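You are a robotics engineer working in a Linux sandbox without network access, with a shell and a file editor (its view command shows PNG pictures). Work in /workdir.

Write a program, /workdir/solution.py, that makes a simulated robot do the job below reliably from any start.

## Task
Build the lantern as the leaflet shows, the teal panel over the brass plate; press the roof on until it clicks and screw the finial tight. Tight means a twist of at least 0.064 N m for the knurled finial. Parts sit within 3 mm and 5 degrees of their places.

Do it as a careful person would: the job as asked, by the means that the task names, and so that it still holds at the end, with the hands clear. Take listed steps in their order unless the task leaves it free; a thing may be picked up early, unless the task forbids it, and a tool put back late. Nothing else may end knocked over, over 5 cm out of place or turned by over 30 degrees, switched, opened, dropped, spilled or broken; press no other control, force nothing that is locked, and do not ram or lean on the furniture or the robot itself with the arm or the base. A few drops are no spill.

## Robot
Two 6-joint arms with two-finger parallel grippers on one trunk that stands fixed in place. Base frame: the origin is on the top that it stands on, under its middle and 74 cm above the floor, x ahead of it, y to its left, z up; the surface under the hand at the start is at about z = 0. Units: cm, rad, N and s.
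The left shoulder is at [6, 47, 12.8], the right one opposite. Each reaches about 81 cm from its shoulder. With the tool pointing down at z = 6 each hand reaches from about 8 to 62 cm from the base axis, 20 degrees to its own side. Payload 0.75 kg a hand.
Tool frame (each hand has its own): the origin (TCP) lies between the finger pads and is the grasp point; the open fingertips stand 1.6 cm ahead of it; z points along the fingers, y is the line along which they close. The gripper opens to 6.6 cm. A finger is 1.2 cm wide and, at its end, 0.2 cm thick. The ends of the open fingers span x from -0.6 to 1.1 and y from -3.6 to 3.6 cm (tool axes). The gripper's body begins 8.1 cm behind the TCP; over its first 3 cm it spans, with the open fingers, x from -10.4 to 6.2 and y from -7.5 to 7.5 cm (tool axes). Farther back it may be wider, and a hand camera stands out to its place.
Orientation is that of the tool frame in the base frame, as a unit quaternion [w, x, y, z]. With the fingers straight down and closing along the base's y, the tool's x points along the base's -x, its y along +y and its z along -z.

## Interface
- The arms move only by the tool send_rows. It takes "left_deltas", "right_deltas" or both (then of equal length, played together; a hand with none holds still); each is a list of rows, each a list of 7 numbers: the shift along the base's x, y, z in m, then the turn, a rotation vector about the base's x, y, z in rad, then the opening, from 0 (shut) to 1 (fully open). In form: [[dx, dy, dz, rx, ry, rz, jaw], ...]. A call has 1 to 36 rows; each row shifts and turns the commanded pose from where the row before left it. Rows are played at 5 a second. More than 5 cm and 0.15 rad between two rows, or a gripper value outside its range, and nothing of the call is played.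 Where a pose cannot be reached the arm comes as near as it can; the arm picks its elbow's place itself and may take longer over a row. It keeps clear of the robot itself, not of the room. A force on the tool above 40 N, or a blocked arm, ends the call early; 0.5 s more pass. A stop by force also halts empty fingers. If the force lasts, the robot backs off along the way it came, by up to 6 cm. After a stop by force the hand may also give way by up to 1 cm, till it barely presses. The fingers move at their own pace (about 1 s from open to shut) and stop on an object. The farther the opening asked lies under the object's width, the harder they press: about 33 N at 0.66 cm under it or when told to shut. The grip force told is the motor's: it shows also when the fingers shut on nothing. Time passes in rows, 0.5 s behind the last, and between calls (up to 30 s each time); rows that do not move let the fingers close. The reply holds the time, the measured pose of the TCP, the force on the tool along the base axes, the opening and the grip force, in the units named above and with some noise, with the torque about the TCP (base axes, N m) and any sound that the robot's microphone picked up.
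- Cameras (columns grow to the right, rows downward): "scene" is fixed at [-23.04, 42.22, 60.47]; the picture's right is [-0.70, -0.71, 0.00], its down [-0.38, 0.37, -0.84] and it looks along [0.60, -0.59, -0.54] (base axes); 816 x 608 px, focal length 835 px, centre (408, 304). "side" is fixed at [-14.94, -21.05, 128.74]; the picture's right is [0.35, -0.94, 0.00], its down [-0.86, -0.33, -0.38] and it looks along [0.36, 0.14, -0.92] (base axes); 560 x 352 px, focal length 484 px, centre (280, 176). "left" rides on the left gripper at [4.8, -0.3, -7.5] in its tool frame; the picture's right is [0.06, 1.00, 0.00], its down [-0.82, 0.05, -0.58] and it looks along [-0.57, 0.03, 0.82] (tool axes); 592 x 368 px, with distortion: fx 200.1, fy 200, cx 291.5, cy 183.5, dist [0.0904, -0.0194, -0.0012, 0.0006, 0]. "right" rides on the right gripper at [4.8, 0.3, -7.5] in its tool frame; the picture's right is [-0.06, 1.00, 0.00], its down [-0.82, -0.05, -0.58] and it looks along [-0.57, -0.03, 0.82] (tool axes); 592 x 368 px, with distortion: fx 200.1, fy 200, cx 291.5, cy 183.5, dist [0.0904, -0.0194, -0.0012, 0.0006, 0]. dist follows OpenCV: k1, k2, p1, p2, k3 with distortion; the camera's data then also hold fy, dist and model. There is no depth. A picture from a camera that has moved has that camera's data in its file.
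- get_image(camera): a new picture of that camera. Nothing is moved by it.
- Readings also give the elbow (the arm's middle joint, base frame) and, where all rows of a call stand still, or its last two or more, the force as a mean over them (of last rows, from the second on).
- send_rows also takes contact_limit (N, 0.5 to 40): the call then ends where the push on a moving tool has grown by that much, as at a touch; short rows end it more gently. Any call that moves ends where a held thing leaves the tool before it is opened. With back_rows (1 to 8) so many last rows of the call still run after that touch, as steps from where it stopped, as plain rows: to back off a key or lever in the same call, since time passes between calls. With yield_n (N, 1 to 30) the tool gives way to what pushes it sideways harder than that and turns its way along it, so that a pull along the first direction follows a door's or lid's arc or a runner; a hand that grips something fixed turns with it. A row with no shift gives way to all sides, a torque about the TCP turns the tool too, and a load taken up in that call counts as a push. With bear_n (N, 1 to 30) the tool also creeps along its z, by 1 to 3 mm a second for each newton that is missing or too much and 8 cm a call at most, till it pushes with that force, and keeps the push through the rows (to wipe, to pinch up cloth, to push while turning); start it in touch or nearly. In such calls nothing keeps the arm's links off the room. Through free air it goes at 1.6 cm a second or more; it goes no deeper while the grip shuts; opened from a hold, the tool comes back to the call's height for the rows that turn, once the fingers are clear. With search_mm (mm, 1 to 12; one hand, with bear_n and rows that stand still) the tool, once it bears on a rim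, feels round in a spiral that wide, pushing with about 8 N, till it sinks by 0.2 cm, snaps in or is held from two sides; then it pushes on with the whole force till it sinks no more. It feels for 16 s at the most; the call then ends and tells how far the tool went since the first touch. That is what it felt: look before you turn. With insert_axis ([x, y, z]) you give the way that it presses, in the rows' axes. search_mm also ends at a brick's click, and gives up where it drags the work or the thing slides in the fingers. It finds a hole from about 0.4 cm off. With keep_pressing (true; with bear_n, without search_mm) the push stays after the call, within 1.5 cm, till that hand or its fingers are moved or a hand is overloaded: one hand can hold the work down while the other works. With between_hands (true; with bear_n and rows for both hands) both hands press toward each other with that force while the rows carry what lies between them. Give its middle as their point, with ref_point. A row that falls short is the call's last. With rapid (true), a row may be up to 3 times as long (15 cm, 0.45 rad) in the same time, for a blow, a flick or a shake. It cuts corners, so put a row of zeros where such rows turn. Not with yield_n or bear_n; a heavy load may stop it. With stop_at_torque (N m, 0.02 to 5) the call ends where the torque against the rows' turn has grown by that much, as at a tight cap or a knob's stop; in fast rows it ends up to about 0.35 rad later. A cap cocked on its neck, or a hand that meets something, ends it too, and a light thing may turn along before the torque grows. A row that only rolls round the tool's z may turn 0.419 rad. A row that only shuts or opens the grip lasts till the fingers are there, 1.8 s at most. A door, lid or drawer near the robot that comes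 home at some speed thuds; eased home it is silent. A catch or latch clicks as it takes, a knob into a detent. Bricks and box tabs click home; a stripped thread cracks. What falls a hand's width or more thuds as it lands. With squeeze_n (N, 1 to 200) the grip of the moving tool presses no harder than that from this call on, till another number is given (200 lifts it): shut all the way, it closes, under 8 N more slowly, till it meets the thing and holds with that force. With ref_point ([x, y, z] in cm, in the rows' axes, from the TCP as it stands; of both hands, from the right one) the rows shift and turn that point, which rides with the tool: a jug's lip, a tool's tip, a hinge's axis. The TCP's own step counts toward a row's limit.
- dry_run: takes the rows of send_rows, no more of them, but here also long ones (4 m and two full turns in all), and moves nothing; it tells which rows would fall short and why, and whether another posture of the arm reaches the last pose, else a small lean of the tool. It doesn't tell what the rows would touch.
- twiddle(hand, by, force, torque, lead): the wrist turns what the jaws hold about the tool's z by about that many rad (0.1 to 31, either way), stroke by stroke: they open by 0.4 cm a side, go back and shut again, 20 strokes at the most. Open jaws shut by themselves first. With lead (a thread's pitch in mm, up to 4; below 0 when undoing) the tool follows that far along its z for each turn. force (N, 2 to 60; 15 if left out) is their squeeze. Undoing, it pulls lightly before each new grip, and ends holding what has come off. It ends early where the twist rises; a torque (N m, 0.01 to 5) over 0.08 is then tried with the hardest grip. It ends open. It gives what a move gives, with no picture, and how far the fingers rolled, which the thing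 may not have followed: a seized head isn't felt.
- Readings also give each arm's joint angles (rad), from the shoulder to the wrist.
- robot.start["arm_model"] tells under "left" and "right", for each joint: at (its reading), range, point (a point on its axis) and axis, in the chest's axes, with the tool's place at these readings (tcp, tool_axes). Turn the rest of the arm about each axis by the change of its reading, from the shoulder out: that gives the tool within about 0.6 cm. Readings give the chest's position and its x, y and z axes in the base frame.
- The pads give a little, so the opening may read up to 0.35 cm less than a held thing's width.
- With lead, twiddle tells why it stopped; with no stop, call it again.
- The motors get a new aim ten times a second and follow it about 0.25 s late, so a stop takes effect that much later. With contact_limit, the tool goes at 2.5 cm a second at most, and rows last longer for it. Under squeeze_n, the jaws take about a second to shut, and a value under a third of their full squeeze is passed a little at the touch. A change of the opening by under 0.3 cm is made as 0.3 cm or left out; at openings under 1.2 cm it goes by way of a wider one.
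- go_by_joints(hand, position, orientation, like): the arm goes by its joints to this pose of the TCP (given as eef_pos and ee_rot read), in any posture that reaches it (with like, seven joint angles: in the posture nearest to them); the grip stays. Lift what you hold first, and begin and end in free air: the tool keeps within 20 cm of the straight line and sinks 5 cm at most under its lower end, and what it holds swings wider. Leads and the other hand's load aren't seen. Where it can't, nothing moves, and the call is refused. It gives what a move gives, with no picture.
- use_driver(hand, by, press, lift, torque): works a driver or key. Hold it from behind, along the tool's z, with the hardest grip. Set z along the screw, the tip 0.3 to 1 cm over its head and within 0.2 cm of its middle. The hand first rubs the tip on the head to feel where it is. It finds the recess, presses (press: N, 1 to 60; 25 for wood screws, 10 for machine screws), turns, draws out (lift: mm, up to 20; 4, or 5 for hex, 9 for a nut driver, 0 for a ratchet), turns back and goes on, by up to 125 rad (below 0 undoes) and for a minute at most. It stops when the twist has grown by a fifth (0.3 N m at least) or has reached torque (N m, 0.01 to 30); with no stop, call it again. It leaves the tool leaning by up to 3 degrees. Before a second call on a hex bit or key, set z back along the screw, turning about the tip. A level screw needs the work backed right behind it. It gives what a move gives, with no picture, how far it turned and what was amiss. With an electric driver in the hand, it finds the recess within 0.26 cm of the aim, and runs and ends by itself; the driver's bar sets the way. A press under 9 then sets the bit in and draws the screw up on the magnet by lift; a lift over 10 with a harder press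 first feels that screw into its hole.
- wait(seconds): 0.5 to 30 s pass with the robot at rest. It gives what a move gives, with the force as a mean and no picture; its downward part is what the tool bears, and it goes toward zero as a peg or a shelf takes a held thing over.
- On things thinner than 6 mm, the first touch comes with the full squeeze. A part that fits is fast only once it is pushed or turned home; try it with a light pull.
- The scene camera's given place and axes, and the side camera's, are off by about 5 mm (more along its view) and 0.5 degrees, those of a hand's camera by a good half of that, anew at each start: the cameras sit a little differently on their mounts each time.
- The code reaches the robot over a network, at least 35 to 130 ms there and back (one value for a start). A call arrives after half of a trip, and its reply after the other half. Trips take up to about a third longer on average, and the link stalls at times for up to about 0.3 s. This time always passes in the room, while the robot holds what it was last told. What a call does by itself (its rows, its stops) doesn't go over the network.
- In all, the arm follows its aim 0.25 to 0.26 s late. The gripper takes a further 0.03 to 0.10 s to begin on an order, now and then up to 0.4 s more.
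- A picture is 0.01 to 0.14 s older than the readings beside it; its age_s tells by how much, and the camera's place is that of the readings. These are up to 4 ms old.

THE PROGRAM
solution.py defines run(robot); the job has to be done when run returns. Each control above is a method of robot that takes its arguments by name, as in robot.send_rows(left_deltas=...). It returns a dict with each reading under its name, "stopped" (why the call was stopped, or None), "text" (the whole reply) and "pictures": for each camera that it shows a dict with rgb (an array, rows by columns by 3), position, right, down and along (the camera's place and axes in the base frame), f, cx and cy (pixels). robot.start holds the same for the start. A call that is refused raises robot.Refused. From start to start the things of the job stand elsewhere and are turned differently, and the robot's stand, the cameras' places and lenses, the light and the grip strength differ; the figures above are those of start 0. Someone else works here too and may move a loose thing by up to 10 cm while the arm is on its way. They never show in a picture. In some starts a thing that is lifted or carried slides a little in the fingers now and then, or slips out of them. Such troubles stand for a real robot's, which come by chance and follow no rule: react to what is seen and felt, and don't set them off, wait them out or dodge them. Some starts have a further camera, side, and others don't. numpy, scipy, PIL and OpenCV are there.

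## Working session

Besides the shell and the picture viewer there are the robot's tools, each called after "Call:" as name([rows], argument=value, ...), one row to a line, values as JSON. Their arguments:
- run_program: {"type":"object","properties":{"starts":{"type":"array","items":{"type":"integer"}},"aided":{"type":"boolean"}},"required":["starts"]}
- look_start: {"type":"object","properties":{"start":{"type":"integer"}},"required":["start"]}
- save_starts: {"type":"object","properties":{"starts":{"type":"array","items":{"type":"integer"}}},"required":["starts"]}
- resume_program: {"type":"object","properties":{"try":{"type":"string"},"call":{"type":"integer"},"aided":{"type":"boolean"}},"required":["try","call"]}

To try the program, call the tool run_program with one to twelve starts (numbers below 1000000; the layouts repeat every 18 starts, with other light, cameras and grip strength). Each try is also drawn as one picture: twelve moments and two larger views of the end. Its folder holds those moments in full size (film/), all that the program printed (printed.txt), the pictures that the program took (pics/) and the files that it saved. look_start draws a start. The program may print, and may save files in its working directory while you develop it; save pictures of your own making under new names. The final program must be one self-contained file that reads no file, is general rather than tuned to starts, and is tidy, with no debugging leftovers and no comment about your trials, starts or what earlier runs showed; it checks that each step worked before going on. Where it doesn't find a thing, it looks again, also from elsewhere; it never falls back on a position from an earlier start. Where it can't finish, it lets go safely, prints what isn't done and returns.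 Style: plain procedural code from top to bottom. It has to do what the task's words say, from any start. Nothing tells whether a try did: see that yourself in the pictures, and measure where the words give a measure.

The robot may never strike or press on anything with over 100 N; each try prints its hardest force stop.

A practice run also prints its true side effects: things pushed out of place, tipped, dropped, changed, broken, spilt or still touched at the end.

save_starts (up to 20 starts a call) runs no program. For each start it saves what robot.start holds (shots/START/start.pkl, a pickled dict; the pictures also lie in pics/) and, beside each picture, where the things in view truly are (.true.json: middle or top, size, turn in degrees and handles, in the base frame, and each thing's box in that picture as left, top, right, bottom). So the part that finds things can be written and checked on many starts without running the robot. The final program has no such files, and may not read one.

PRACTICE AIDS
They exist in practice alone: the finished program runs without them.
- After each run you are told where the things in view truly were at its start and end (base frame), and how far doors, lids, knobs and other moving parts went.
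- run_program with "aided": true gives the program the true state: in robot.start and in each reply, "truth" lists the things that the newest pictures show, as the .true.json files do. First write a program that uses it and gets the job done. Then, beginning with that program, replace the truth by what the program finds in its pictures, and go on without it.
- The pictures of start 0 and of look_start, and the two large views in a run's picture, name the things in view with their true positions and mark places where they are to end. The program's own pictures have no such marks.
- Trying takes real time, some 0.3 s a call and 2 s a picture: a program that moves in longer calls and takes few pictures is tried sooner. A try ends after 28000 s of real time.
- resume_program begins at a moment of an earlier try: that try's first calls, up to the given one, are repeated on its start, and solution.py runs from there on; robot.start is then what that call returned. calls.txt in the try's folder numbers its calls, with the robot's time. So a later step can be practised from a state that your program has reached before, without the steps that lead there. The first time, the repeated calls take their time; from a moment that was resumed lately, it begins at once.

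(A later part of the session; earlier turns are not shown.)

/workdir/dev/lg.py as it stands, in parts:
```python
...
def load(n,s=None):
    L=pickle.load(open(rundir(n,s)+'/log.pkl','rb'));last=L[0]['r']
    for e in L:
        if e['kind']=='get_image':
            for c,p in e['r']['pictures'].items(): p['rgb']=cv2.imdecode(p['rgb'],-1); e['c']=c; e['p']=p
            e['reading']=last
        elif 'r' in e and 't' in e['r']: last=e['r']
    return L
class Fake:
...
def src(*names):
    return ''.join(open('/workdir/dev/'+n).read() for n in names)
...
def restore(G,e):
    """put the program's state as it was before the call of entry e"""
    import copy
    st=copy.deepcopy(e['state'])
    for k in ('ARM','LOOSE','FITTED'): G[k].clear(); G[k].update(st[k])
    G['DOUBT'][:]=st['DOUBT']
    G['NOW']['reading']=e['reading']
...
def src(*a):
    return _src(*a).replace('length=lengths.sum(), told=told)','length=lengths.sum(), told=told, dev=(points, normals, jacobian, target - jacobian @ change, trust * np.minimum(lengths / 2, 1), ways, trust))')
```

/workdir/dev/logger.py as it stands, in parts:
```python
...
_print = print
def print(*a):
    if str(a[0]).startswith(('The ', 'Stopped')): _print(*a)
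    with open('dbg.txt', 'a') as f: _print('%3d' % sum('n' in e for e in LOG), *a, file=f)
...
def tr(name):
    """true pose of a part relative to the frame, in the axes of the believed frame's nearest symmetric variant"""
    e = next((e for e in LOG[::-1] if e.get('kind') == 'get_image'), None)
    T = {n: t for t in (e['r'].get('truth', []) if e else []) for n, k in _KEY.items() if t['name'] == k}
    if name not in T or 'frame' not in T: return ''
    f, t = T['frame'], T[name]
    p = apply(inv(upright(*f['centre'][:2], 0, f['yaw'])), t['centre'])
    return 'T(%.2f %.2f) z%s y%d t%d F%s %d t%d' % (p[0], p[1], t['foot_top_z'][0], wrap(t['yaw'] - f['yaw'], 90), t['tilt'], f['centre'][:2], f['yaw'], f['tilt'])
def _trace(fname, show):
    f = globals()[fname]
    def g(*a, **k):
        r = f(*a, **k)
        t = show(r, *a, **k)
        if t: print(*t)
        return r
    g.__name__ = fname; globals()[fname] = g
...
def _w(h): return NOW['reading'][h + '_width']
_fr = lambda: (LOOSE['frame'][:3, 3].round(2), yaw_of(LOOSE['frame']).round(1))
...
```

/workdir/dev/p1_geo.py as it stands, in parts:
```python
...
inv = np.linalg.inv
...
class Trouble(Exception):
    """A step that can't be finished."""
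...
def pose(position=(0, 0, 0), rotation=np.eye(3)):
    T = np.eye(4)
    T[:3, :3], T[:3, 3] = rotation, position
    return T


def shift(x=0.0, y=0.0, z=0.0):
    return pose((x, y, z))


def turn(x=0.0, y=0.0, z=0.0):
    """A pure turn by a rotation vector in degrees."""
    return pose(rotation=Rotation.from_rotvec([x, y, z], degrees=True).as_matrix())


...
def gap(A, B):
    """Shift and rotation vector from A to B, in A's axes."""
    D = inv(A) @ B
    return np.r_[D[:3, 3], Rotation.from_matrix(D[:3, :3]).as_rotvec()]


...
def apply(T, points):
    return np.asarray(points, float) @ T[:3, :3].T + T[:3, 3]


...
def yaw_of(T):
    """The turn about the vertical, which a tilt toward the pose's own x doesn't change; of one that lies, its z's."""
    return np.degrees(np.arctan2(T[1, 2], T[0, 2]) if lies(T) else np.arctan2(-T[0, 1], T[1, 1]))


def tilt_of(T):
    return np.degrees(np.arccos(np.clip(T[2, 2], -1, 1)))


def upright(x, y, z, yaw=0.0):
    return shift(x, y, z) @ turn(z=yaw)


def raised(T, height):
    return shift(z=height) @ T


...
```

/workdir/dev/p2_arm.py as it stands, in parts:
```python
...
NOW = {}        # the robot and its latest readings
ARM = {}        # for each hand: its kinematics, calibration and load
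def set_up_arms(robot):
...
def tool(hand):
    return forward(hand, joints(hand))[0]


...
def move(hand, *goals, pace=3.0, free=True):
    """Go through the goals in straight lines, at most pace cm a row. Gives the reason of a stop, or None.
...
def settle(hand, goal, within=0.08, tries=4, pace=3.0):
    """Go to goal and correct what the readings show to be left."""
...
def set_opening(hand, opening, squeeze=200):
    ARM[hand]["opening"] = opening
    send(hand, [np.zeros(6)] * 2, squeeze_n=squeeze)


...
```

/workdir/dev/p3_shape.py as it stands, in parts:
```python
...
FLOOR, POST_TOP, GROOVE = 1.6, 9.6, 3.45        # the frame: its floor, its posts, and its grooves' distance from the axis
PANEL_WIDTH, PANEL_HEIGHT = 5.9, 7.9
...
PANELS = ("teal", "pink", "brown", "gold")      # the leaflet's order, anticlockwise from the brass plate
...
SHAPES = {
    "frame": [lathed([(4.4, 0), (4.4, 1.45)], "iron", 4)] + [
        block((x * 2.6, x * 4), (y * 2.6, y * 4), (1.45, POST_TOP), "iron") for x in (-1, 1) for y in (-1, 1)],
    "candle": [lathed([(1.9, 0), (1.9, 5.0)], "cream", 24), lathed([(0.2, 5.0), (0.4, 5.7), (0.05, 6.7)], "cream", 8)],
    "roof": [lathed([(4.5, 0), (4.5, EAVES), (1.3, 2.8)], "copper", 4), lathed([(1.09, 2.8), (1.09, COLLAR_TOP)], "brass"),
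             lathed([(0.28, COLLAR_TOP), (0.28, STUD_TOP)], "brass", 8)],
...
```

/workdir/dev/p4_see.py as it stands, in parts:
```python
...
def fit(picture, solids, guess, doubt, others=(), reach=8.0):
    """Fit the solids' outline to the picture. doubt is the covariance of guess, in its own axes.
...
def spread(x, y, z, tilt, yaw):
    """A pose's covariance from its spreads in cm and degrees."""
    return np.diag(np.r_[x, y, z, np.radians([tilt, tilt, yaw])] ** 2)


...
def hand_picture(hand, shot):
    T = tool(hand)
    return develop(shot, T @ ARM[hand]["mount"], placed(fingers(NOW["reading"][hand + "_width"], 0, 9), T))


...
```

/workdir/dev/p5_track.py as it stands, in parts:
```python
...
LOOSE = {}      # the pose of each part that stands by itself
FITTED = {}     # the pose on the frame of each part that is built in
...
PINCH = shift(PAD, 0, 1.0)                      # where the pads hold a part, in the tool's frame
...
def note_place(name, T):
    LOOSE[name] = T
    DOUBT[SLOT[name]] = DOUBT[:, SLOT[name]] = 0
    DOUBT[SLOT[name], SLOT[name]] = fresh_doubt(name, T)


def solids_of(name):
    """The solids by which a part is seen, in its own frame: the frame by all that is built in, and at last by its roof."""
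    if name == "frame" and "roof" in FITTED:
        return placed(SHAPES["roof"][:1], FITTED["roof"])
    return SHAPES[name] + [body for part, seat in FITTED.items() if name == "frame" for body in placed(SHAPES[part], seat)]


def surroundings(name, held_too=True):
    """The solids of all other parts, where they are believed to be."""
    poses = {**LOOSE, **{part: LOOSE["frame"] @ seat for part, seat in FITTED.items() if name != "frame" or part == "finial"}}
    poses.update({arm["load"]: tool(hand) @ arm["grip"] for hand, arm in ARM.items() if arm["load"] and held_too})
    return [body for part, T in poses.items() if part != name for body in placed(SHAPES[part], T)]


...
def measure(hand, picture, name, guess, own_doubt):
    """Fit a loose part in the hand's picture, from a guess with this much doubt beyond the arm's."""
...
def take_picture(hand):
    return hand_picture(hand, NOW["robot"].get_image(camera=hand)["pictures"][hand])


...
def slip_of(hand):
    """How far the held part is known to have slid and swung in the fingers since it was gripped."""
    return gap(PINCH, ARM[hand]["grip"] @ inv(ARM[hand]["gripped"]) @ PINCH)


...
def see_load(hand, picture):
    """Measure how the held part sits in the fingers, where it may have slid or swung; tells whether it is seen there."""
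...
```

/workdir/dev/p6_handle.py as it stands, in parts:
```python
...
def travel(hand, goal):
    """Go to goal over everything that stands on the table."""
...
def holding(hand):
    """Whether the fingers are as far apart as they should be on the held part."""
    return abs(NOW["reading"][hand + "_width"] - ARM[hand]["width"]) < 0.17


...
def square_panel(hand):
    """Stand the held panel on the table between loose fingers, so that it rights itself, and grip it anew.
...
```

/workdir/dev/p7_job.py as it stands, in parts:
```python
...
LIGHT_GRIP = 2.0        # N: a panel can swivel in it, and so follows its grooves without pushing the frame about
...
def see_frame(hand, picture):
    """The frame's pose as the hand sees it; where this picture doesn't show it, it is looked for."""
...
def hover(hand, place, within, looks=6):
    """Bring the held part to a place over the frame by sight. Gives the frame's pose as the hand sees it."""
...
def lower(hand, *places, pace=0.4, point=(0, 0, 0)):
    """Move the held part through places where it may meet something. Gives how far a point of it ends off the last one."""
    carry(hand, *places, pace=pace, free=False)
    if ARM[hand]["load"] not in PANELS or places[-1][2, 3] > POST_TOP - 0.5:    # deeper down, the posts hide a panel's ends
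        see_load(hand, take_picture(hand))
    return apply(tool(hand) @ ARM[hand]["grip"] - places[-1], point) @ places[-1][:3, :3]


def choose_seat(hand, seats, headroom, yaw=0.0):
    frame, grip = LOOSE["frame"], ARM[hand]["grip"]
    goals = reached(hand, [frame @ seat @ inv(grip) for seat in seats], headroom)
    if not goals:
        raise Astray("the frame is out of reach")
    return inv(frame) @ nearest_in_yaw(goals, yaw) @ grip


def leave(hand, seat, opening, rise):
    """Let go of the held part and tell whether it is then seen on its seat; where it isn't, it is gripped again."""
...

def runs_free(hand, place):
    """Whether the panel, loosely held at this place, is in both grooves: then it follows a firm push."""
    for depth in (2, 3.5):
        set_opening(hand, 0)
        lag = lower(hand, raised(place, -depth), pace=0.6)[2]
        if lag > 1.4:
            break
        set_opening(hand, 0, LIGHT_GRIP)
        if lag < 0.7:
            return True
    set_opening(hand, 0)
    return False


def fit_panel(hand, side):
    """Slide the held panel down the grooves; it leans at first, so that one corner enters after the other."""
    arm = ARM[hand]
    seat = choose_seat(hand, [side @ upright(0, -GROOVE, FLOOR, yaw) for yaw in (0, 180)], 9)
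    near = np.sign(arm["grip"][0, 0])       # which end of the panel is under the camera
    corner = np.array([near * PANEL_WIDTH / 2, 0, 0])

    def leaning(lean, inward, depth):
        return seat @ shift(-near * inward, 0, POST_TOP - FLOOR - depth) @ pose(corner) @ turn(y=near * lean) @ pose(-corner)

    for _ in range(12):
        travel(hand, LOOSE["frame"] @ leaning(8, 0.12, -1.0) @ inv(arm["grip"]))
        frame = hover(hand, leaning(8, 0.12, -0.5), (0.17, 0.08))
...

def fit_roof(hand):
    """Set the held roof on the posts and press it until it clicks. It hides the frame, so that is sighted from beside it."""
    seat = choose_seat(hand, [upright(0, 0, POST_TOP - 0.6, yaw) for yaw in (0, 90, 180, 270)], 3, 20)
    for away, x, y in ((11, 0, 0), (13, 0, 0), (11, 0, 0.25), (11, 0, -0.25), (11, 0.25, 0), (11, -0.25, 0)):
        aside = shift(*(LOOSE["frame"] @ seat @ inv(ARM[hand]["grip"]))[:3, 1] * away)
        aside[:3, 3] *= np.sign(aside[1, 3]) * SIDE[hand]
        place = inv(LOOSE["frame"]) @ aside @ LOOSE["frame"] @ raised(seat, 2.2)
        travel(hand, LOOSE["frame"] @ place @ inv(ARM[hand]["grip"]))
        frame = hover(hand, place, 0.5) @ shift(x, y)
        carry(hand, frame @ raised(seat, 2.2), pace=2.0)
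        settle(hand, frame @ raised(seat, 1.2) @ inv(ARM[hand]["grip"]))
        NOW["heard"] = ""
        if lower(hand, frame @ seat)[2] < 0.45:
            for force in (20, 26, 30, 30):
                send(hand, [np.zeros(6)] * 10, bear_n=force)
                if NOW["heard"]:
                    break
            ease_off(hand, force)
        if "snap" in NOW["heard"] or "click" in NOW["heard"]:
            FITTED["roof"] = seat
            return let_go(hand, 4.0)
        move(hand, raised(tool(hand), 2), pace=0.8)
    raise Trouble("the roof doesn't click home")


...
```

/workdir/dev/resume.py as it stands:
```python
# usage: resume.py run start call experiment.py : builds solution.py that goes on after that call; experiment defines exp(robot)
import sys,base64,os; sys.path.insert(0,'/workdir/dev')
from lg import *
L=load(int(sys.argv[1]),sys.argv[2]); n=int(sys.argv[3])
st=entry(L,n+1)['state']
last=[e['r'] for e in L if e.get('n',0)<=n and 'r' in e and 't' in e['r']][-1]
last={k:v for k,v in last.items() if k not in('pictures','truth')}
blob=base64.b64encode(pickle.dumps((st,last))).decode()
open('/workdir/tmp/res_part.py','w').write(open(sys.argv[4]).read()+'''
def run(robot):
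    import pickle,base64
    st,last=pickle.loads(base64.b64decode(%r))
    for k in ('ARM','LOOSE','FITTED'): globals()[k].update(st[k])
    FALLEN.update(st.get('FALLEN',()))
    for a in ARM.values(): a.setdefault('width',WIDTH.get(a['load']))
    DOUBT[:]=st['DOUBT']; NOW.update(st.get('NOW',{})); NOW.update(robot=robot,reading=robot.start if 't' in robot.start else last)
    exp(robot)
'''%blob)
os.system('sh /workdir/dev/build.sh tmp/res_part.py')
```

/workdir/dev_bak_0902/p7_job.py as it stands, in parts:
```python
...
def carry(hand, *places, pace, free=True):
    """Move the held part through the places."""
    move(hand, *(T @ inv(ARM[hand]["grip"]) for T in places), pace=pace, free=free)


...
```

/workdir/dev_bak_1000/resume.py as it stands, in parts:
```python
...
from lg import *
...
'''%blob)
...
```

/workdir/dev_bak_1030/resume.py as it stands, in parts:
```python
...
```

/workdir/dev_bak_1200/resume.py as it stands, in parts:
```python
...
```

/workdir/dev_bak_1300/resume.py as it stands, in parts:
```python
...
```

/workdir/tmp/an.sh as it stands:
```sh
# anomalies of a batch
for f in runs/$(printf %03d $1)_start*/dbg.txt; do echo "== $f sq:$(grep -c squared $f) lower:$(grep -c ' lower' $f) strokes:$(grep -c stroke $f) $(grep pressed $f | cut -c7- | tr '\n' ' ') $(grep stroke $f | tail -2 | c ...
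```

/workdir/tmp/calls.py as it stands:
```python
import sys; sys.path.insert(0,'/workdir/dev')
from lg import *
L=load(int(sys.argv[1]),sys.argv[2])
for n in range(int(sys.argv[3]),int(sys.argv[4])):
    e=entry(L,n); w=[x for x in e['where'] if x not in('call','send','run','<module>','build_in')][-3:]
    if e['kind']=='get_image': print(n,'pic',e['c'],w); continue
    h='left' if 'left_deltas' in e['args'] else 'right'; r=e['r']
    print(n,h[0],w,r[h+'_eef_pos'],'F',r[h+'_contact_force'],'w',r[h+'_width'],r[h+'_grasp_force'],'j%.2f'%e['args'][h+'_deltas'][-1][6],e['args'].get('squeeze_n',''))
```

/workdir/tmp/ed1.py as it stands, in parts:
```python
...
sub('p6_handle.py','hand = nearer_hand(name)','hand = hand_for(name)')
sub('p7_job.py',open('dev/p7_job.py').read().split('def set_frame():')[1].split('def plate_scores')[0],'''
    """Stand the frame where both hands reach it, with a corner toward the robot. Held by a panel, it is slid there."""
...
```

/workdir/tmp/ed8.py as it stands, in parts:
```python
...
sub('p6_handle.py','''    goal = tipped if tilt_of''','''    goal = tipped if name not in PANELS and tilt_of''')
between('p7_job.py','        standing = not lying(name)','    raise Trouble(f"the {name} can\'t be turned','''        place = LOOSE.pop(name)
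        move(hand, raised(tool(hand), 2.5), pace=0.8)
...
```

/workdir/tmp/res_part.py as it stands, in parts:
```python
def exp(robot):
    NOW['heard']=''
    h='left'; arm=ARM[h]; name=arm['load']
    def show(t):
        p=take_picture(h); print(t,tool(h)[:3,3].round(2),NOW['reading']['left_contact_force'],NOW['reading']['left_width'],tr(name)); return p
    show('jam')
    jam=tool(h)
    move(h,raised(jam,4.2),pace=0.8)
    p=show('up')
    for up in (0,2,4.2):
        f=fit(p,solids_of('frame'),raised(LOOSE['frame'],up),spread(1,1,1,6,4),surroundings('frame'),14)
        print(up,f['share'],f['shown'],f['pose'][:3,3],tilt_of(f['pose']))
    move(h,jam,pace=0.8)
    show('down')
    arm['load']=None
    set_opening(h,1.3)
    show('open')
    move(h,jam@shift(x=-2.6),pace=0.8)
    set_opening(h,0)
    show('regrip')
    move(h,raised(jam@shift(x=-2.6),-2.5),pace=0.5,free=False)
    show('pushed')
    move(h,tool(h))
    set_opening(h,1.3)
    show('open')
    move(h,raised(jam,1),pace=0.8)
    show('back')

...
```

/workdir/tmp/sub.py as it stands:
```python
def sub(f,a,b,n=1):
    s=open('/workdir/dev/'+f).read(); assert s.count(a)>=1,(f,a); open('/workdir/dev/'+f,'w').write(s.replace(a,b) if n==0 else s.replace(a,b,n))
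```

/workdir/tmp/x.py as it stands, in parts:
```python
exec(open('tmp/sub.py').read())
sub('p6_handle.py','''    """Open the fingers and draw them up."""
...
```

Call:
resume_program(try="064_start122", call=135, aided=true)

```text
start 122: the program ran to its end; ended at 234 s after 17 calls; force stops 0; side effects: none; picture: runs/065_start122/film.png
truly, at the start (base frame, cm): lantern frame middle [32.9, -5.5, 4.8], turned -173.0 degrees; teal lantern panel middle [37.0, 15.7, 4.5], turned -94.0 degrees; pink lantern panel middle [26.8, 16.4, 4.5], turned -94.0 degrees; brown lantern panel middle [41.7, 15.4, 4.5], turned -94.0 degrees; gold lantern panel middle [31.8, 16.0, 4.5], turned -94.0 degrees; battery candle middle [26.1, -26.8, 3.9], turned -79.0 degrees; lantern roof middle [37.2, -31.8, 3.2], turned -79.0 degrees; knurled finial middle [27.3, -35.7, 2.1], turned -79.0 degrees; panel tray middle [34.4, 15.9, 0.9], turned -94.0 degrees; lantern tray middle [32.6, -31.6, 0.6], turned -79.0 degrees; fretwork lantern leaflet middle [61.4, -4.0, 13.3], turned -90.0 degrees; pink t-shirt middle [31.5, 50.7, 2.2], its own corners (two of the hem, then the upper outer ends) [[33.8, 45.6, 0.3], [30.9, 51.1, 0.2], [37.7, 53.9, 0.1], [20.0, 46.3, 0.2]], the middle of its top edge [28.0, 55.2, 0.2], 22% lying open
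truly, at the end (base frame, cm): lantern frame middle [17.2, -0.3, 4.8], turned -133.0 degrees; teal lantern panel middle [14.7, 2.1, 5.6], turned 47.0 degrees; pink lantern panel middle [14.8, -2.8, 5.6], turned -43.0 degrees; brown lantern panel middle [19.6, -2.7, 11.4], turned 47.0 degrees; gold lantern panel middle [31.7, 16.0, 4.5], turned -94.0 degrees; battery candle middle [17.2, -0.2, 5.0], turned -33.0 degrees; lantern roof middle [37.2, -31.8, 3.2], turned -79.0 degrees; knurled finial middle [27.3, -35.7, 2.1], turned -79.0 degrees; lantern tray middle [32.6, -31.6, 0.6], turned -79.0 degrees; panel tray middle [34.3, 15.9, 0.9], turned -94.0 degrees; fretwork lantern leaflet middle [61.4, -4.0, 13.3], turned -90.0 degrees
real 17 s, cpu 2 s
```

```bash
cd /workdir && cat runs/065_start122/dbg.txt | cut -c1-200
```

```text
  1 jam [19.05 -2.81 14.09] [2.4, -9.6, 17.1] 0.2 T(0.49 3.53) z8.0 y0 t10 F[16.4, -0.6] -134 t2
  3 up [19.04 -2.92 17.93] [-2.2, 7.0, -5.2] 0.2 T(0.55 2.89) z11.8 y1 t10 F[17.0, -1.1] -134 t7
  3 0 0.9460307782081581 0.5527156549520766 [17.4  -1.34  3.4 ] 6.775118911155986
  3 2 0.945347716115913 0.5463258785942492 [17.4  -1.34  3.44] 6.643388081885019
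  3 4.2 0.9440381889547174 0.5399361022364217 [17.4  -1.34  3.45] 6.600147438161764
  5 down [19.4  -2.88 14.76] [-1.1, 4.3, -2.2] 0.2 T(0.62 2.96) z8.7 y1 t10 F[17.3, -1.1] -134 t5
  7 open [19.39 -2.88 14.76] [0.5, -2.6, 1.7] 1.3 T(0.48 3.10) z8.3 y1 t9 F[17.6, -1.2] -134 t2
 10 regrip [20.6  -1.   13.59] [0.1, 2.2, -0.1] 0.2 T(0.19 2.97) z9.1 y0 t5 F[17.1, -0.5] -134 t6
 12 pushed [20.9  -0.96 11.79] [-0.2, 2.6, -0.4] 0.2 T(0.19 3.32) z7.4 y0 t4 F[17.2, -0.2] -133 t1
 15 open [20.95 -0.92 11.79] [-1.4, 2.8, -0.1] 1.29 T(0.12 3.39) z7.3 y0 t4 F[17.2, -0.3] -133 t0
 17 back [18.98 -2.54 15.17] [-4.9, 14.8, -5.0] 1.29 T(0.12 3.39) z7.3 y0 t4 F[17.2, -0.3] -133 t0
```

```bash
cd /workdir && python - <<'E'
exec(open('tmp/sub.py').read())
sub('p7_job.py','''def fit_panel(hand, side):''','''def slide_home(hand, frame, seat, place):
    """Slide the panel, loosely held at this place in the grooves, down to its seat; tells whether it is left there."""
    arm = ARM[hand]
    if not runs_free(hand, place):      # held up at its far corner, it has swung its top toward the camera
        arm["grip"] = PINCH @ turn(y=-24) @ inv(PINCH) @ arm["gripped"]
        return False
    for deeper in (0.15, 0.6, 0.6):
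        carry(hand, frame @ leaning(hand, seat, -1, -0.12, POST_TOP - FLOOR + deeper), pace=0.8, free=False)
        if leave(hand, seat, 1.8, 4.5):
            return True
    return False


def draw_out(hand):
    """Lift the held panel out of the grooves. Where the frame comes up with it, set that down again and give False."""
    bottom = apply(tool(hand) @ ARM[hand]["grip"], SHAPES[ARM[hand]["load"]][0]["corners"])[:, 2].min()
    rise = POST_TOP + 1.5 - bottom
    move(hand, raised(tool(hand), rise), pace=0.8)
    picture = take_picture(hand)
    found = fit(picture, solids_of("frame"), raised(LOOSE["frame"], rise / 2), spread(1, 1, 2, 6, 4), surroundings("frame"), 14)
    if found["share"] > 0.7 and found["pose"][2, 3] > 1.5:
        move(hand, raised(tool(hand), -found["pose"][2, 3]), pace=0.8, free=False)
        note_place("frame", upright(*found["pose"][:2, 3], 0, yaw_of(found["pose"])))
        return False
    see_load(hand, picture)
    return True


def unwedge(hand, seat):
    """Level a panel that is cocked between its grooves, by a push on its high end. Gives the frame's pose as the hand sees it."""
    arm, name = ARM[hand], ARM[hand]["load"]
    height = (tool(hand) @ arm["gripped"])[2, 3] - FLOOR
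    arm["load"] = None
    for along, push in ((-1.6 * near_end(hand), 2), (0, 0)):
        set_opening(hand, 2.4)
        frame = see_frame(hand, take_picture(hand))
        settle(hand, frame @ seat @ shift(along, 0, height) @ inv(arm["gripped"]), within=0.15, tries=2, pace=0.8)
        set_opening(hand, 0)
        if push:
            move(hand, raised(tool(hand), -min(push, height)), pace=0.5, free=False)
            move(hand, tool(hand))
            height = (tool(hand) @ arm["gripped"])[2, 3] - FLOOR
    arm.update(load=name, grip=arm["gripped"])
    return frame


def fit_panel(hand, side):''')
s=open('dev/p7_job.py').read()
a=s.index('    near = np.sign(arm["grip"][0, 0])'); b=s.index('def fit_roof')
s=s[:a]+'''    near = near_end(hand)
    for _ in range(12):
        travel(hand, LOOSE["frame"] @ leaning(hand, seat, 8, 0.12, -1.0) @ inv(arm["grip"]))
        frame = hover(hand, leaning(hand, seat, 8, 0.12, -0.5), (0.17, 0.08))
        if abs(slip_of(hand)[4]) > 0.17 or slip_of(hand)[2] > 1.0:
            square_panel(hand)
            continue
        corner_in = [frame @ leaning(hand, seat, 8, *stage) for stage in ((0.12, 0.2), (0.03, 0.55))]
        corner_out = [frame @ leaning(hand, seat, 8, *stage) for stage in ((0.8, 0.3), (0.7, -0.7))]
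        way_in = [frame @ leaning(hand, seat, *stage) for stage in ((7, -0.25, 0.65), (0, -0.35, 0.9), (-2, -0.25, 2))]
        off = lower(hand, *corner_in, point=(near * PANEL_WIDTH / 2, 0, 0))
        if off[2] > 0.38 or near * off[0] < -0.24:
            carry(hand, *corner_out, pace=0.5)      # by the groove's open side: drawn straight up, the corner can lock in it
            continue
        set_opening(hand, 0, LIGHT_GRIP)
        carry(hand, *way_in, pace=0.4, free=False)
        place = way_in[-1]
        for _ in range(4):
            if slide_home(hand, frame, seat, place):
                return
            if draw_out(hand):
                break
            frame = unwedge(hand, seat)
            place = tool(hand) @ arm["grip"]
        else:
            name, arm["load"] = arm["load"], None
            raise Trouble(f"the {name} panel sticks in its grooves")
        square_panel(hand)
    raise Trouble(f"the {arm['load']} panel doesn't go into its grooves")


'''+s[b:]
open('dev/p7_job.py','w').write(s)
sub('p7_job.py','''def runs_free(hand, place):''','''def near_end(hand):
    """Which end of the held panel, along its own x, is under the hand's camera: 1 or -1."""
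    return np.sign(ARM[hand]["gripped"][0, 0])


def leaning(hand, seat, lean, inward, depth):
    """The held panel's place on the frame, leaning by so many degrees, with its near corner so deep in the groove and so far
    from the groove's back."""
    near = near_end(hand)
    corner = shift(near * PANEL_WIDTH / 2)
    return seat @ shift(-near * inward, 0, POST_TOP - FLOOR - depth) @ corner @ turn(y=near * lean) @ inv(corner)


def runs_free(hand, place):''')
E
cat >> dev/logger.py <<'E'
_trace('draw_out', lambda r, h: not r and ('  frame came up', *_fr()))
_trace('unwedge', lambda r, h, s: ('  unwedged', _w(h), tool(h)[2, 3].round(2), tr(ARM[h]['load'])))
E
sed -i 's/\\|fallen\\|unseen/\\|fallen\\|came up\\|unseen/' tmp/an.sh
cat > tmp/e8.py <<'E'
def exp(robot):
    NOW['heard']=''
    p=FITTED['teal'][:2,3]; front=turn(z=90*round(np.degrees(np.arctan2(p[0],-p[1]))/90))
    h='left'; name=ARM[h]['load']
    try: fit_panel(h,front@turn(z=90*PANELS.index(name)))
    except Trouble as e: _print(e)
E
python - <<'E'
# bench: go on from the jam itself
open('tmp/e9.py','w').write('''def exp(robot):
    NOW['heard']=''
    p=FITTED['teal'][:2,3]; front=turn(z=90*round(np.degrees(np.arctan2(p[0],-p[1]))/90))
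    hand='left'; arm=ARM[hand]; name=arm['load']; side=front@turn(z=90*PANELS.index(name))
    seat = choose_seat(hand, [side @ upright(0, -GROOVE, FLOOR, yaw) for yaw in (0, 180)], 9)
    arm["grip"] = PINCH @ turn(y=-24) @ inv(PINCH) @ arm["gripped"]
    for _ in range(3):
        if draw_out(hand): break
        frame = unwedge(hand, seat)
        if slide_home(hand, frame, seat, tool(hand) @ arm["grip"]): return
''')
E
python dev/resume.py 64 122 135 tmp/e9.py
```

```text
(no output)
```

Call:
resume_program(try="064_start122", call=135, aided=true)

```text
start 122: the program ran to its end; ended at 236 s after 15 calls; force stops 0; side effects: none; picture: runs/066_start122/film.png
truly, at the start (base frame, cm): lantern frame middle [32.9, -5.5, 4.8], turned -173.0 degrees; teal lantern panel middle [37.0, 15.7, 4.5], turned -94.0 degrees; pink lantern panel middle [26.8, 16.4, 4.5], turned -94.0 degrees; brown lantern panel middle [41.7, 15.4, 4.5], turned -94.0 degrees; gold lantern panel middle [31.8, 16.0, 4.5], turned -94.0 degrees; battery candle middle [26.1, -26.8, 3.9], turned -79.0 degrees; lantern roof middle [37.2, -31.8, 3.2], turned -79.0 degrees; knurled finial middle [27.3, -35.7, 2.1], turned -79.0 degrees; panel tray middle [34.4, 15.9, 0.9], turned -94.0 degrees; lantern tray middle [32.6, -31.6, 0.6], turned -79.0 degrees; fretwork lantern leaflet middle [61.4, -4.0, 13.3], turned -90.0 degrees; pink t-shirt middle [31.5, 50.7, 2.2], its own corners (two of the hem, then the upper outer ends) [[33.8, 45.6, 0.3], [30.9, 51.1, 0.2], [37.7, 53.9, 0.1], [20.0, 46.3, 0.2]], the middle of its top edge [28.0, 55.2, 0.2], 22% lying open
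truly, at the end (base frame, cm): lantern frame middle [17.8, -1.5, 4.8], turned -134.0 degrees; teal lantern panel middle [15.4, 0.9, 5.6], turned 45.0 degrees; pink lantern panel middle [15.4, -4.0, 5.6], turned -44.0 degrees; brown lantern panel middle [20.3, -4.0, 5.6], turned 46.0 degrees; gold lantern panel middle [31.7, 16.0, 4.5], turned -94.0 degrees; battery candle middle [17.8, -1.5, 5.0], turned -34.0 degrees; lantern roof middle [37.2, -31.8, 3.2], turned -79.0 degrees; knurled finial middle [27.3, -35.7, 2.1], turned -79.0 degrees; lantern tray middle [32.6, -31.6, 0.6], turned -79.0 degrees; panel tray middle [34.3, 15.9, 0.9], turned -94.0 degrees; fretwork lantern leaflet middle [61.4, -4.0, 13.3], turned -90.0 degrees
Slipped('the brown slipped out of the fingers')
real 19 s, cpu 2 s
```

```bash
cd /workdir && cat runs/066_start122/dbg.txt | cut -c1-200; python tmp/calls.py 66 122 1 30 | grep -v pic
```

```text
  3   frame came up [17.43 -1.29  0.  ] 46.2
 14   unwedged 0.0 13.52 T(0.06 3.53) z1.6 y0 t0 F[17.8, -1.5] -134 t0
Traceback (most recent call last):
  File "solution.py", line 1575, in run
    _run(_Logged(robot))
    ~~~~^^^^^^^^^^^^^^^^
  File "solution.py", line 1539, in run
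    exp(robot)
    ~~~^^^^^^^
  File "solution.py", line 1530, in exp
    if slide_home(hand, frame, seat, tool(hand) @ arm["grip"]): return
       ~~~~~~~~~~^^^^^^^^^^^^^^^^^^^^^^^^^^^^^^^^^^^^^^^^^^^^^
  File "solution.py", line 1263, in slide_home
    if not runs_free(hand, place):      # held up at its far corner, it has swung its top toward the camera
           ~~~~~~~~~^^^^^^^^^^^^^
  File "solution.py", line 1249, in runs_free
    set_opening(hand, 0)
    ~~~~~~~~~~~^^^^^^^^^
  File "solution.py", line 248, in set_opening
    send(hand, [np.zeros(6)] * 2, squeeze_n=squeeze)
    ~~~~^^^^^^^^^^^^^^^^^^^^^^^^^^^^^^^^^^^^^^^^^^^^
  File "solution.py", line 184, in send
    raise Slipped(f"the {ARM[hand]['load']} slipped out of the fingers")
<run_path>.Slipped: the brown slipped out of the fingers
1 l ['g', 'draw_out', 'move'] [19.1, -3.21, 18.2] F [-1.8, 6.5, -5.1] w 0.2 28.9 j0.00 
3 l ['g', 'draw_out', 'move'] [19.33, -3.22, 14.75] F [-1.8, 8.5, -4.2] w 0.2 28.5 j0.00 
4 l ['g', 'unwedge', 'set_opening'] [19.34, -3.21, 14.76] F [1.7, -5.6, 2.2] w 2.4 0.1 j0.36 200
6 l ['unwedge', 'settle', 'move'] [21.7, -2.69, 15.04] F [-3.1, 9.9, -4.8] w 2.38 0.1 j0.36 
7 l ['g', 'unwedge', 'set_opening'] [21.71, -2.71, 15.05] F [1.0, -4.7, 2.3] w 0.2 29.3 j0.00 200
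8 l ['g', 'unwedge', 'move'] [21.8, -2.68, 13.41] F [0.3, 1.5, 1.9] w 0.2 28.7 j0.00 
9 l ['g', 'unwedge', 'move'] [21.72, -2.66, 13.44] F [-2.0, 6.5, -1.3] w 0.2 29.1 j0.00 
10 l ['g', 'unwedge', 'set_opening'] [21.73, -2.68, 13.45] F [0.7, -2.3, 0.5] w 2.38 0.1 j0.36 200
12 l ['unwedge', 'settle', 'move'] [20.6, -3.89, 13.52] F [-0.5, 2.3, -0.9] w 2.38 0.0 j0.36 
13 l ['unwedge', 'settle', 'move'] [20.41, -4.13, 13.38] F [3.5, -11.9, 3.5] w 2.38 0.2 j0.36 
14 l ['g', 'unwedge', 'set_opening'] [20.42, -4.18, 13.36] F [4.5, -13.7, 3.8] w 0.0 23.1 j0.00 200
15 l ['slide_home', 'runs_free', 'set_opening'] [20.41, -4.17, 13.34] F [2.5, -11.1, 4.5] w 0.0 22.8 j0.00 200Traceback (most recent call last):
  File "/workdir/tmp/calls.py", line 5, in <module>
    e=entry(L,n); w=[x for x in e['where'] if x not in('call','send','run','<module>','build_in')][-3:]
  File "/workdir/dev/lg.py", line 31, in entry
    def entry(L,n): return next(e for e in L if e.get('n')==n)
                           ~~~~^^^^^^^^^^^^^^^^^^^^^^^^^^^^^^^
StopIteration
```

```bash
cd /workdir && python - <<'E'
exec(open('tmp/sub.py').read())
s=open('dev/p7_job.py').read()
a=s.index('def unwedge'); b=s.index('def fit_panel')
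s=s[:a]+'''def regrip_panel(hand, place):
    """Open the fingers and, by sight, shut them where they would hold the panel at this place. Gives the frame's pose."""
    set_opening(hand, 2.4)
    frame = see_frame(hand, take_picture(hand))
    settle(hand, frame @ place @ inv(ARM[hand]["gripped"]), within=0.15, tries=2, pace=0.8)
    set_opening(hand, 0)
    return frame


def unwedge(hand, seat):
    """Level a panel that is cocked between its grooves by a push on its high end, and grip it anew. Gives the frame's pose."""
    arm, name = ARM[hand], ARM[hand]["load"]
    arm["load"] = None
    height = (tool(hand) @ arm["gripped"])[2, 3] - FLOOR
    regrip_panel(hand, seat @ shift(-1.6 * near_end(hand), 0, height))
    move(hand, raised(tool(hand), -np.clip(height - 2, 0, 2)), pace=0.5, free=False)
    move(hand, tool(hand))
    frame = regrip_panel(hand, raised(seat, (tool(hand) @ arm["gripped"])[2, 3] - FLOOR))
    if not holding(hand):       # it has run down by itself
        frame = regrip_panel(hand, seat)
    arm.update(load=name, grip=arm["gripped"])
    return frame


'''+s[b:]
open('dev/p7_job.py','w').write(s)
sub('p7_job.py','''    """Slide the panel, loosely held at this place in the grooves, down to its seat; tells whether it is left there."""
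    arm = ARM[hand]
    if not runs_free(hand, place):      # held up at its far corner, it has swung its top toward the camera
        arm["grip"] = PINCH @ turn(y=-24) @ inv(PINCH) @ arm["gripped"]
        return False
''','''    """Slide the panel from this place in the grooves down to its seat; tells whether it is left there."""
    arm = ARM[hand]
    if place[2, 3] < FLOOR + 3.5:
        set_opening(hand, 0, LIGHT_GRIP)
    elif not runs_free(hand, place):      # held up at its far corner, it has swung its top toward the camera
        arm["grip"] = PINCH @ turn(y=-24) @ inv(PINCH) @ arm["gripped"]
        return False
''')
sub('p7_job.py','''    """Whether the panel, loosely held at this place, is in both grooves: then it follows a firm push."""''','''    """Whether the panel at this place is in both grooves: then it follows a firm push, and is held loosely afterward."""''')
E
python dev/resume.py 64 122 135 tmp/e9.py
```

```text
(no output)
```

Call:
resume_program(try="064_start122", call=135)

```text
start 122: the program ran to its end; ended at 248 s after 24 calls; force stops 0; side effects: none; picture: runs/067_start122/film.png
truly, at the start (base frame, cm): lantern frame middle [32.9, -5.5, 4.8], turned -173.0 degrees; teal lantern panel middle [37.0, 15.7, 4.5], turned -94.0 degrees; pink lantern panel middle [26.8, 16.4, 4.5], turned -94.0 degrees; brown lantern panel middle [41.7, 15.4, 4.5], turned -94.0 degrees; gold lantern panel middle [31.8, 16.0, 4.5], turned -94.0 degrees; battery candle middle [26.1, -26.8, 3.9], turned -79.0 degrees; lantern roof middle [37.2, -31.8, 3.2], turned -79.0 degrees; knurled finial middle [27.3, -35.7, 2.1], turned -79.0 degrees; panel tray middle [34.4, 15.9, 0.9], turned -94.0 degrees; lantern tray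 middle [32.6, -31.6, 0.6], turned -79.0 degrees; fretwork lantern leaflet middle [61.4, -4.0, 13.3], turned -90.0 degrees; pink t-shirt middle [31.5, 50.7, 2.2], its own corners (two of the hem, then the upper outer ends) [[33.8, 45.6, 0.3], [30.9, 51.1, 0.2], [37.7, 53.9, 0.1], [20.0, 46.3, 0.2]], the middle of its top edge [28.0, 55.2, 0.2], 22% lying open
truly, at the end (base frame, cm): lantern frame middle [17.7, -1.4, 4.8], turned -134.0 degrees; teal lantern panel middle [15.3, 1.0, 5.6], turned 46.0 degrees; pink lantern panel middle [15.3, -3.9, 5.6], turned -44.0 degrees; brown lantern panel middle [20.2, -3.8, 5.6], turned 46.0 degrees; gold lantern panel middle [31.7, 16.0, 4.5], turned -94.0 degrees; battery candle middle [17.7, -1.4, 5.0], turned -33.0 degrees; lantern roof middle [37.2, -31.8, 3.2], turned -79.0 degrees; knurled finial middle [27.3, -35.7, 2.1], turned -79.0 degrees; lantern tray middle [32.6, -31.6, 0.6], turned -79.0 degrees; panel tray middle [34.3, 15.9, 0.9], turned -94.0 degrees; fretwork lantern leaflet middle [61.4, -4.0, 13.3], turned -90.0 degrees
real 26 s, cpu 2 s
```

```bash
cd /workdir && cat runs/067_start122/dbg.txt | cut -c1-200; for s in 113 114 115 116; do echo == $s; grep -B4 -A0 squared runs/064_start$s/dbg.txt | cut -c1-90; done
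```

```text
  3   frame came up [17.34 -1.32  0.  ] 46.0
 19   unwedged 0.2 8.46 
 24   left brown [ 0.   -0.1   0.05] 
== 113
160 gold gripped left 0.19
165   hover [-0.12 -0.   -0.13] grip [0.33 0.02 6.51] 
167   lower [-0.07  0.11  0.15] 
171   lower [1.46 0.12 1.91] 
181   squared [-0.6  0.  -0. ] score 1.45
185   squared [ 0.08  0.   -0.  ] score 1.51
189   hover [-0.06 -0.03 -0.25] grip [0.33 0.03 7.93] 
196   squared [-0.04  0.   -0.1 ] score 1.55
== 114
 50 teal gripped left 0.2
 57   hover [-0.1  -0.06  0.02] grip [0.28 0.05 6.39] 
 59   lower [-0.1   0.04 -0.11] 
 63   lower [-0.38  0.22  2.06] 
 72   squared [ 0.08  0.   -0.1 ] score 1.38
--
 82   lower [ 0.13 -0.2  -0.16] 
 88   left teal [ 0.   -0.03  0.01] 
 97 pink gripped left 0.2
102   hover [ 0.09 -0.02  0.06] grip [0.16 0.02 7.72] 
109   squared [-0.24  0.   -0.  ] score 1.86
== 115
108 brown gripped left 0.18
115   hover [ 0.1  -0.04  0.12] grip [ 0.43 -0.    6.47] 
117   lower [-2.53  0.04 -0.84] 
124   hover [-0.08  0.    0.12] grip [-1.65  0.    6.19] 
131   squared [ 2.12  0.   -0.  ] score 0.70
135   squared [ 0.24  0.   -0.  ] score 1.88
== 116
178   lower [-0.13  0.16  0.61] 
191   hover [-0.15 -0.08  0.01] grip [0.16 0.01 6.73] 
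193   lower [-0.1   0.12  0.24] 
197   lower [-0.08  0.91  2.6 ] 
207   squared [-0.32  0.    0.3 ] score 1.03
212   squared [0.04 0.   0.2 ] score 1.07
224   hover [-0.02  0.03  0.37] grip [0.46 0.02 7.27] 
226   lower [0.01 0.06 0.22] 
230   lower [1.23 0.54 1.95] 
240   squared [-1.32  0.    0.4 ] score 0.86
245   squared [0.04 0.   0.3 ] score 0.87
257   hover [0.27 0.02 0.22] grip [-0.22 -0.01  7.3 ] 
259   lower [-0.05 -0.12  0.08] 
263   lower [0.46 0.53 2.63] 
272   squared [1.16 0.   0.4 ] score 0.37
```

```bash
cd /workdir && cat > tmp/r6.py <<'E'
import sys; sys.path.insert(0,'dev')
from lg import *
exec(src('p1_geo.py','p2_arm.py','p3_shape.py','p4_see.py','p5_track.py','dbg.py'))
for d in sorted(glob.glob('runs/052_*')+glob.glob('runs/064_*')+glob.glob('runs/032_*')+glob.glob('runs/033_*')):
    if 'squared' not in open(d+'/dbg.txt').read(): continue
    L=load(int(d[5:8]),d.split('start')[1]); set_up_arms(Fake(L[0]['r']))
    for e in L:
        if e['kind']=='get_image' and [w for w in e['where'] if w not in('call','g')][-2]=='fit_panel':
            restore(globals(),e); h=e['c']; pic=hand_picture(h,e['p'])
            f=fit(pic,solids_of('frame'),raised(LOOSE['frame'],2.2),spread(1,1,2,6,4),surroundings('frame'),14)
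            print(d[5:],e['n'],'%.2f'%f['share'],(f['pose']-LOOSE['frame'])[:3,3],'%.1f'%tilt_of(f['pose']))
E
python tmp/r6.py; sed -n '/gold gripped/,/squared/p' runs/064_start116/dbg.txt | head -8; python tmp/zoom.py 64 116 230 30 370 290 2.2 191 193 224 226 257 259
```

```text
032_start37 136 0.83 [-0.56 -0.27 -0.05] 3.8
033_start50 113 0.98 [-0.57  0.05  0.05] 0.2
052_start104 85 0.79 [-0.14 -0.13  0.14] 0.3
052_start104 117 0.81 [-0.01 -0.08 -0.01] 0.1
052_start104 142 0.82 [-0.1  -0.11 -0.01] 0.1
064_start113 174 0.94 [-0.28 -0.04  0.08] 0.1
064_start114 66 0.77 [-0.13  0.03  0.06] 0.0
064_start116 200 0.93 [-0.31  0.25 -0.14] 2.7
064_start116 233 0.94 [-0.   -0.05  0.02] 0.4
064_start116 266 0.96 [-0.06 -0.04  0.07] 0.5
064_start122 137 0.95 [ 1.05 -1.02  3.92] 6.4
156 gold gripped left 0.18
169   hover [ 0.01 -0.12  0.08] grip [0.16 0.   6.73] 
171   lower [0.03 0.07 0.43] 
176   hover [-0.1   0.06 -0.  ] grip [0.16 0.01 6.73] 
178   lower [-0.13  0.16  0.61] 
191   hover [-0.15 -0.08  0.01] grip [0.16 0.01 6.73] 
193   lower [-0.1   0.12  0.24] 
197   lower [-0.08  0.91  2.6 ] 
```

View /workdir/tmp/a.png

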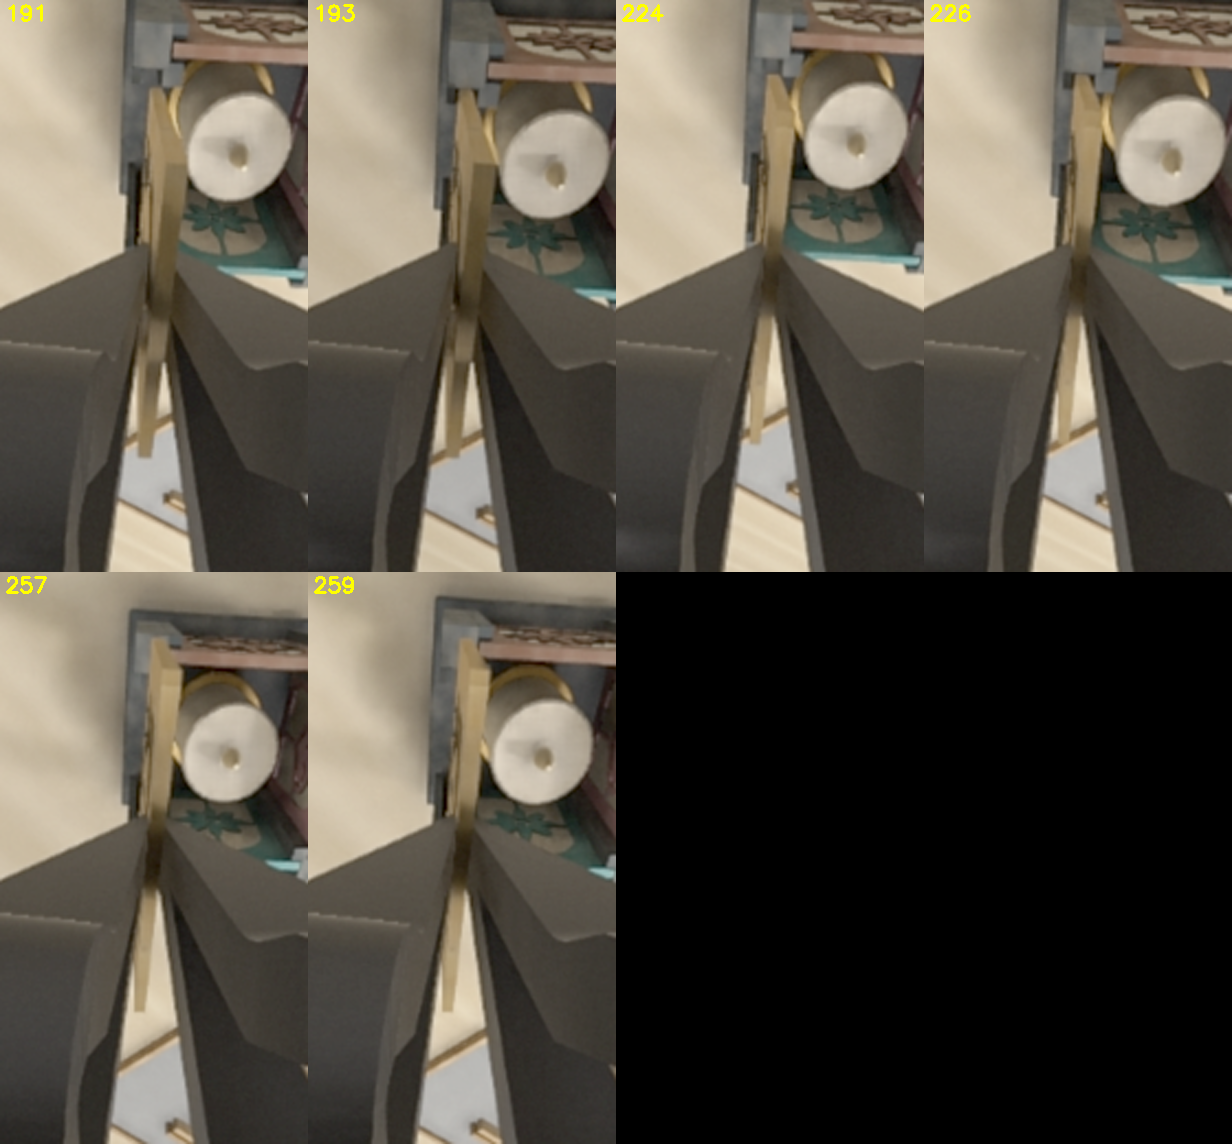

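```bash
cd /workdir && cat > tmp/e10.py <<'E'
def exp(robot):
    NOW['heard']=''
    p=FITTED['teal'][:2,3] if 'teal' in FITTED else None
    hand='left'; arm=ARM[hand]; name=arm['load']
    held=inv(LOOSE['frame'])@tool(hand)@arm['grip']
    side=turn(z=90*round(np.degrees(np.arctan2(held[0,3],-held[1,3]))/90))
    seat = choose_seat(hand, [side @ upright(0, -GROOVE, FLOOR, yaw) for yaw in (0, 180)], 9)
    def show(t):
        pic=take_picture(hand); f=measure(hand,pic,'frame',LOOSE['frame'],spread(.25,.25,0.1,1,1.5))
        g=gap(f['pose']@seat,tool(hand)@arm['grip'])
        print(t,'bel',g[:3].round(2),np.degrees(g[3:]).round(1),'fr',f['pose'][:2,3].round(2),yaw_of(f['pose']).round(1),tilt_of(f['pose']).round(1),tr(name)); return pic
    pic=show('in'); frame=see_frame(hand,pic); print('near',near_end(hand),'side',yaw_of(side),yaw_of(seat))
    set_opening(hand, 0, LIGHT_GRIP); show('light')
    for stage in ((7, -0.25, 0.65), (0, -0.35, 0.9), (-2, -0.25, 2)):
        carry(hand, frame @ leaning(hand, seat, *stage), pace=0.4, free=False); show(stage)
E
python dev/resume.py 64 116 193 tmp/e10.py
```

```text
(no output)
```

Call:
resume_program(try="064_start116", call=193, aided=true)

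```text
start 116: the program ran to its end; ended at 291 s after 9 calls; force stops 0; side effects: lan gold is still touched; picture: runs/068_start116/film.png
truly, at the start (base frame, cm): lantern frame middle [34.2, 4.1, 4.8], turned 127.0 degrees; teal lantern panel middle [37.0, 30.0, 4.5], turned -89.0 degrees; pink lantern panel middle [26.7, 29.9, 4.5], turned -89.0 degrees; brown lantern panel middle [41.7, 30.0, 4.5], turned -89.0 degrees; gold lantern panel middle [31.7, 29.9, 4.5], turned -89.0 degrees; battery candle middle [27.3, -18.0, 3.9], turned -80.0 degrees; lantern roof middle [38.4, -23.3, 3.2], turned -80.0 degrees; knurled finial middle [28.3, -27.0, 2.1], turned -80.0 degrees; lantern tray middle [33.8, -23.0, 0.6], turned -80.0 degrees; fretwork lantern leaflet middle [60.5, 3.1, 13.3], turned -93.0 degrees; panel tray middle [34.4, 29.9, 0.9], turned -89.0 degrees
truly, at the end (base frame, cm): lantern frame middle [15.9, 0.2, 5.0], turned 133.0 degrees; teal lantern panel middle [18.4, 2.5, 5.9], turned -47.0 degrees; pink lantern panel middle [13.5, 2.7, 5.7], turned 43.0 degrees; brown lantern panel middle [13.3, -2.2, 5.6], turned -47.0 degrees; gold lantern panel middle [18.3, -2.2, 12.6], turned 43.0 degrees; battery candle middle [15.9, 0.2, 5.1], turned -39.0 degrees; lantern roof middle [38.4, -23.3, 3.2], turned -80.0 degrees; knurled finial middle [28.3, -27.0, 2.1], turned -80.0 degrees; lantern tray middle [33.8, -23.0, 0.6], turned -80.0 degrees; panel tray middle [34.3, 29.9, 0.9], turned -89.0 degrees; fretwork lantern leaflet middle [60.5, 3.1, 13.3], turned -93.0 degrees
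real 11 s, cpu 2 s
```

```bash
cd /workdir && cat runs/068_start116/dbg.txt | cut -c1-200; python dev/resume.py 64 114 59 tmp/e10.py
```

```text
  1 in bel [-0.06  0.1   8.09] [ 0.6  8.5 -0.2] fr [16.31  0.42] 42.8 0.3 T(-3.42 0.59) z9.2 y0 t7 F[16.1, 0.4] 133 t0
  1 near 1.0 side -0.0 180.0
  3 light bel [-0.06  0.09  8.11] [ 0.7  8.5 -0.2] fr [16.3   0.42] 42.8 0.3 T(-3.48 0.52) z9.3 y0 t7 F[16.1, 0.4] 133 t0
  5 (7, -0.25, 0.65) bel [0.31 0.19 8.55] [1.2 6.5 0. ] fr [16.36  0.44] 42.8 0.2 T(-3.56 0.72) z9.7 y0 t7 F[16.1, 0.4] 133 t0
  7 (0, -0.35, 0.9) bel [0.43 0.15 8.11] [ 1.2 -0.2  0. ] fr [16.36  0.4 ] 42.7 0.4 T(-3.48 0.37) z9.6 y0 t1 F[16.1, 0.4] 133 t0
  9 (-2, -0.25, 2) bel [0.33 0.19 6.34] [ 0.1 -4.2  0.1] fr [16.74  0.81] 42.7 2.0 T(-3.39 -0.12) z7.9 y0 t20 F[15.9, 0.2] 133 t3
```

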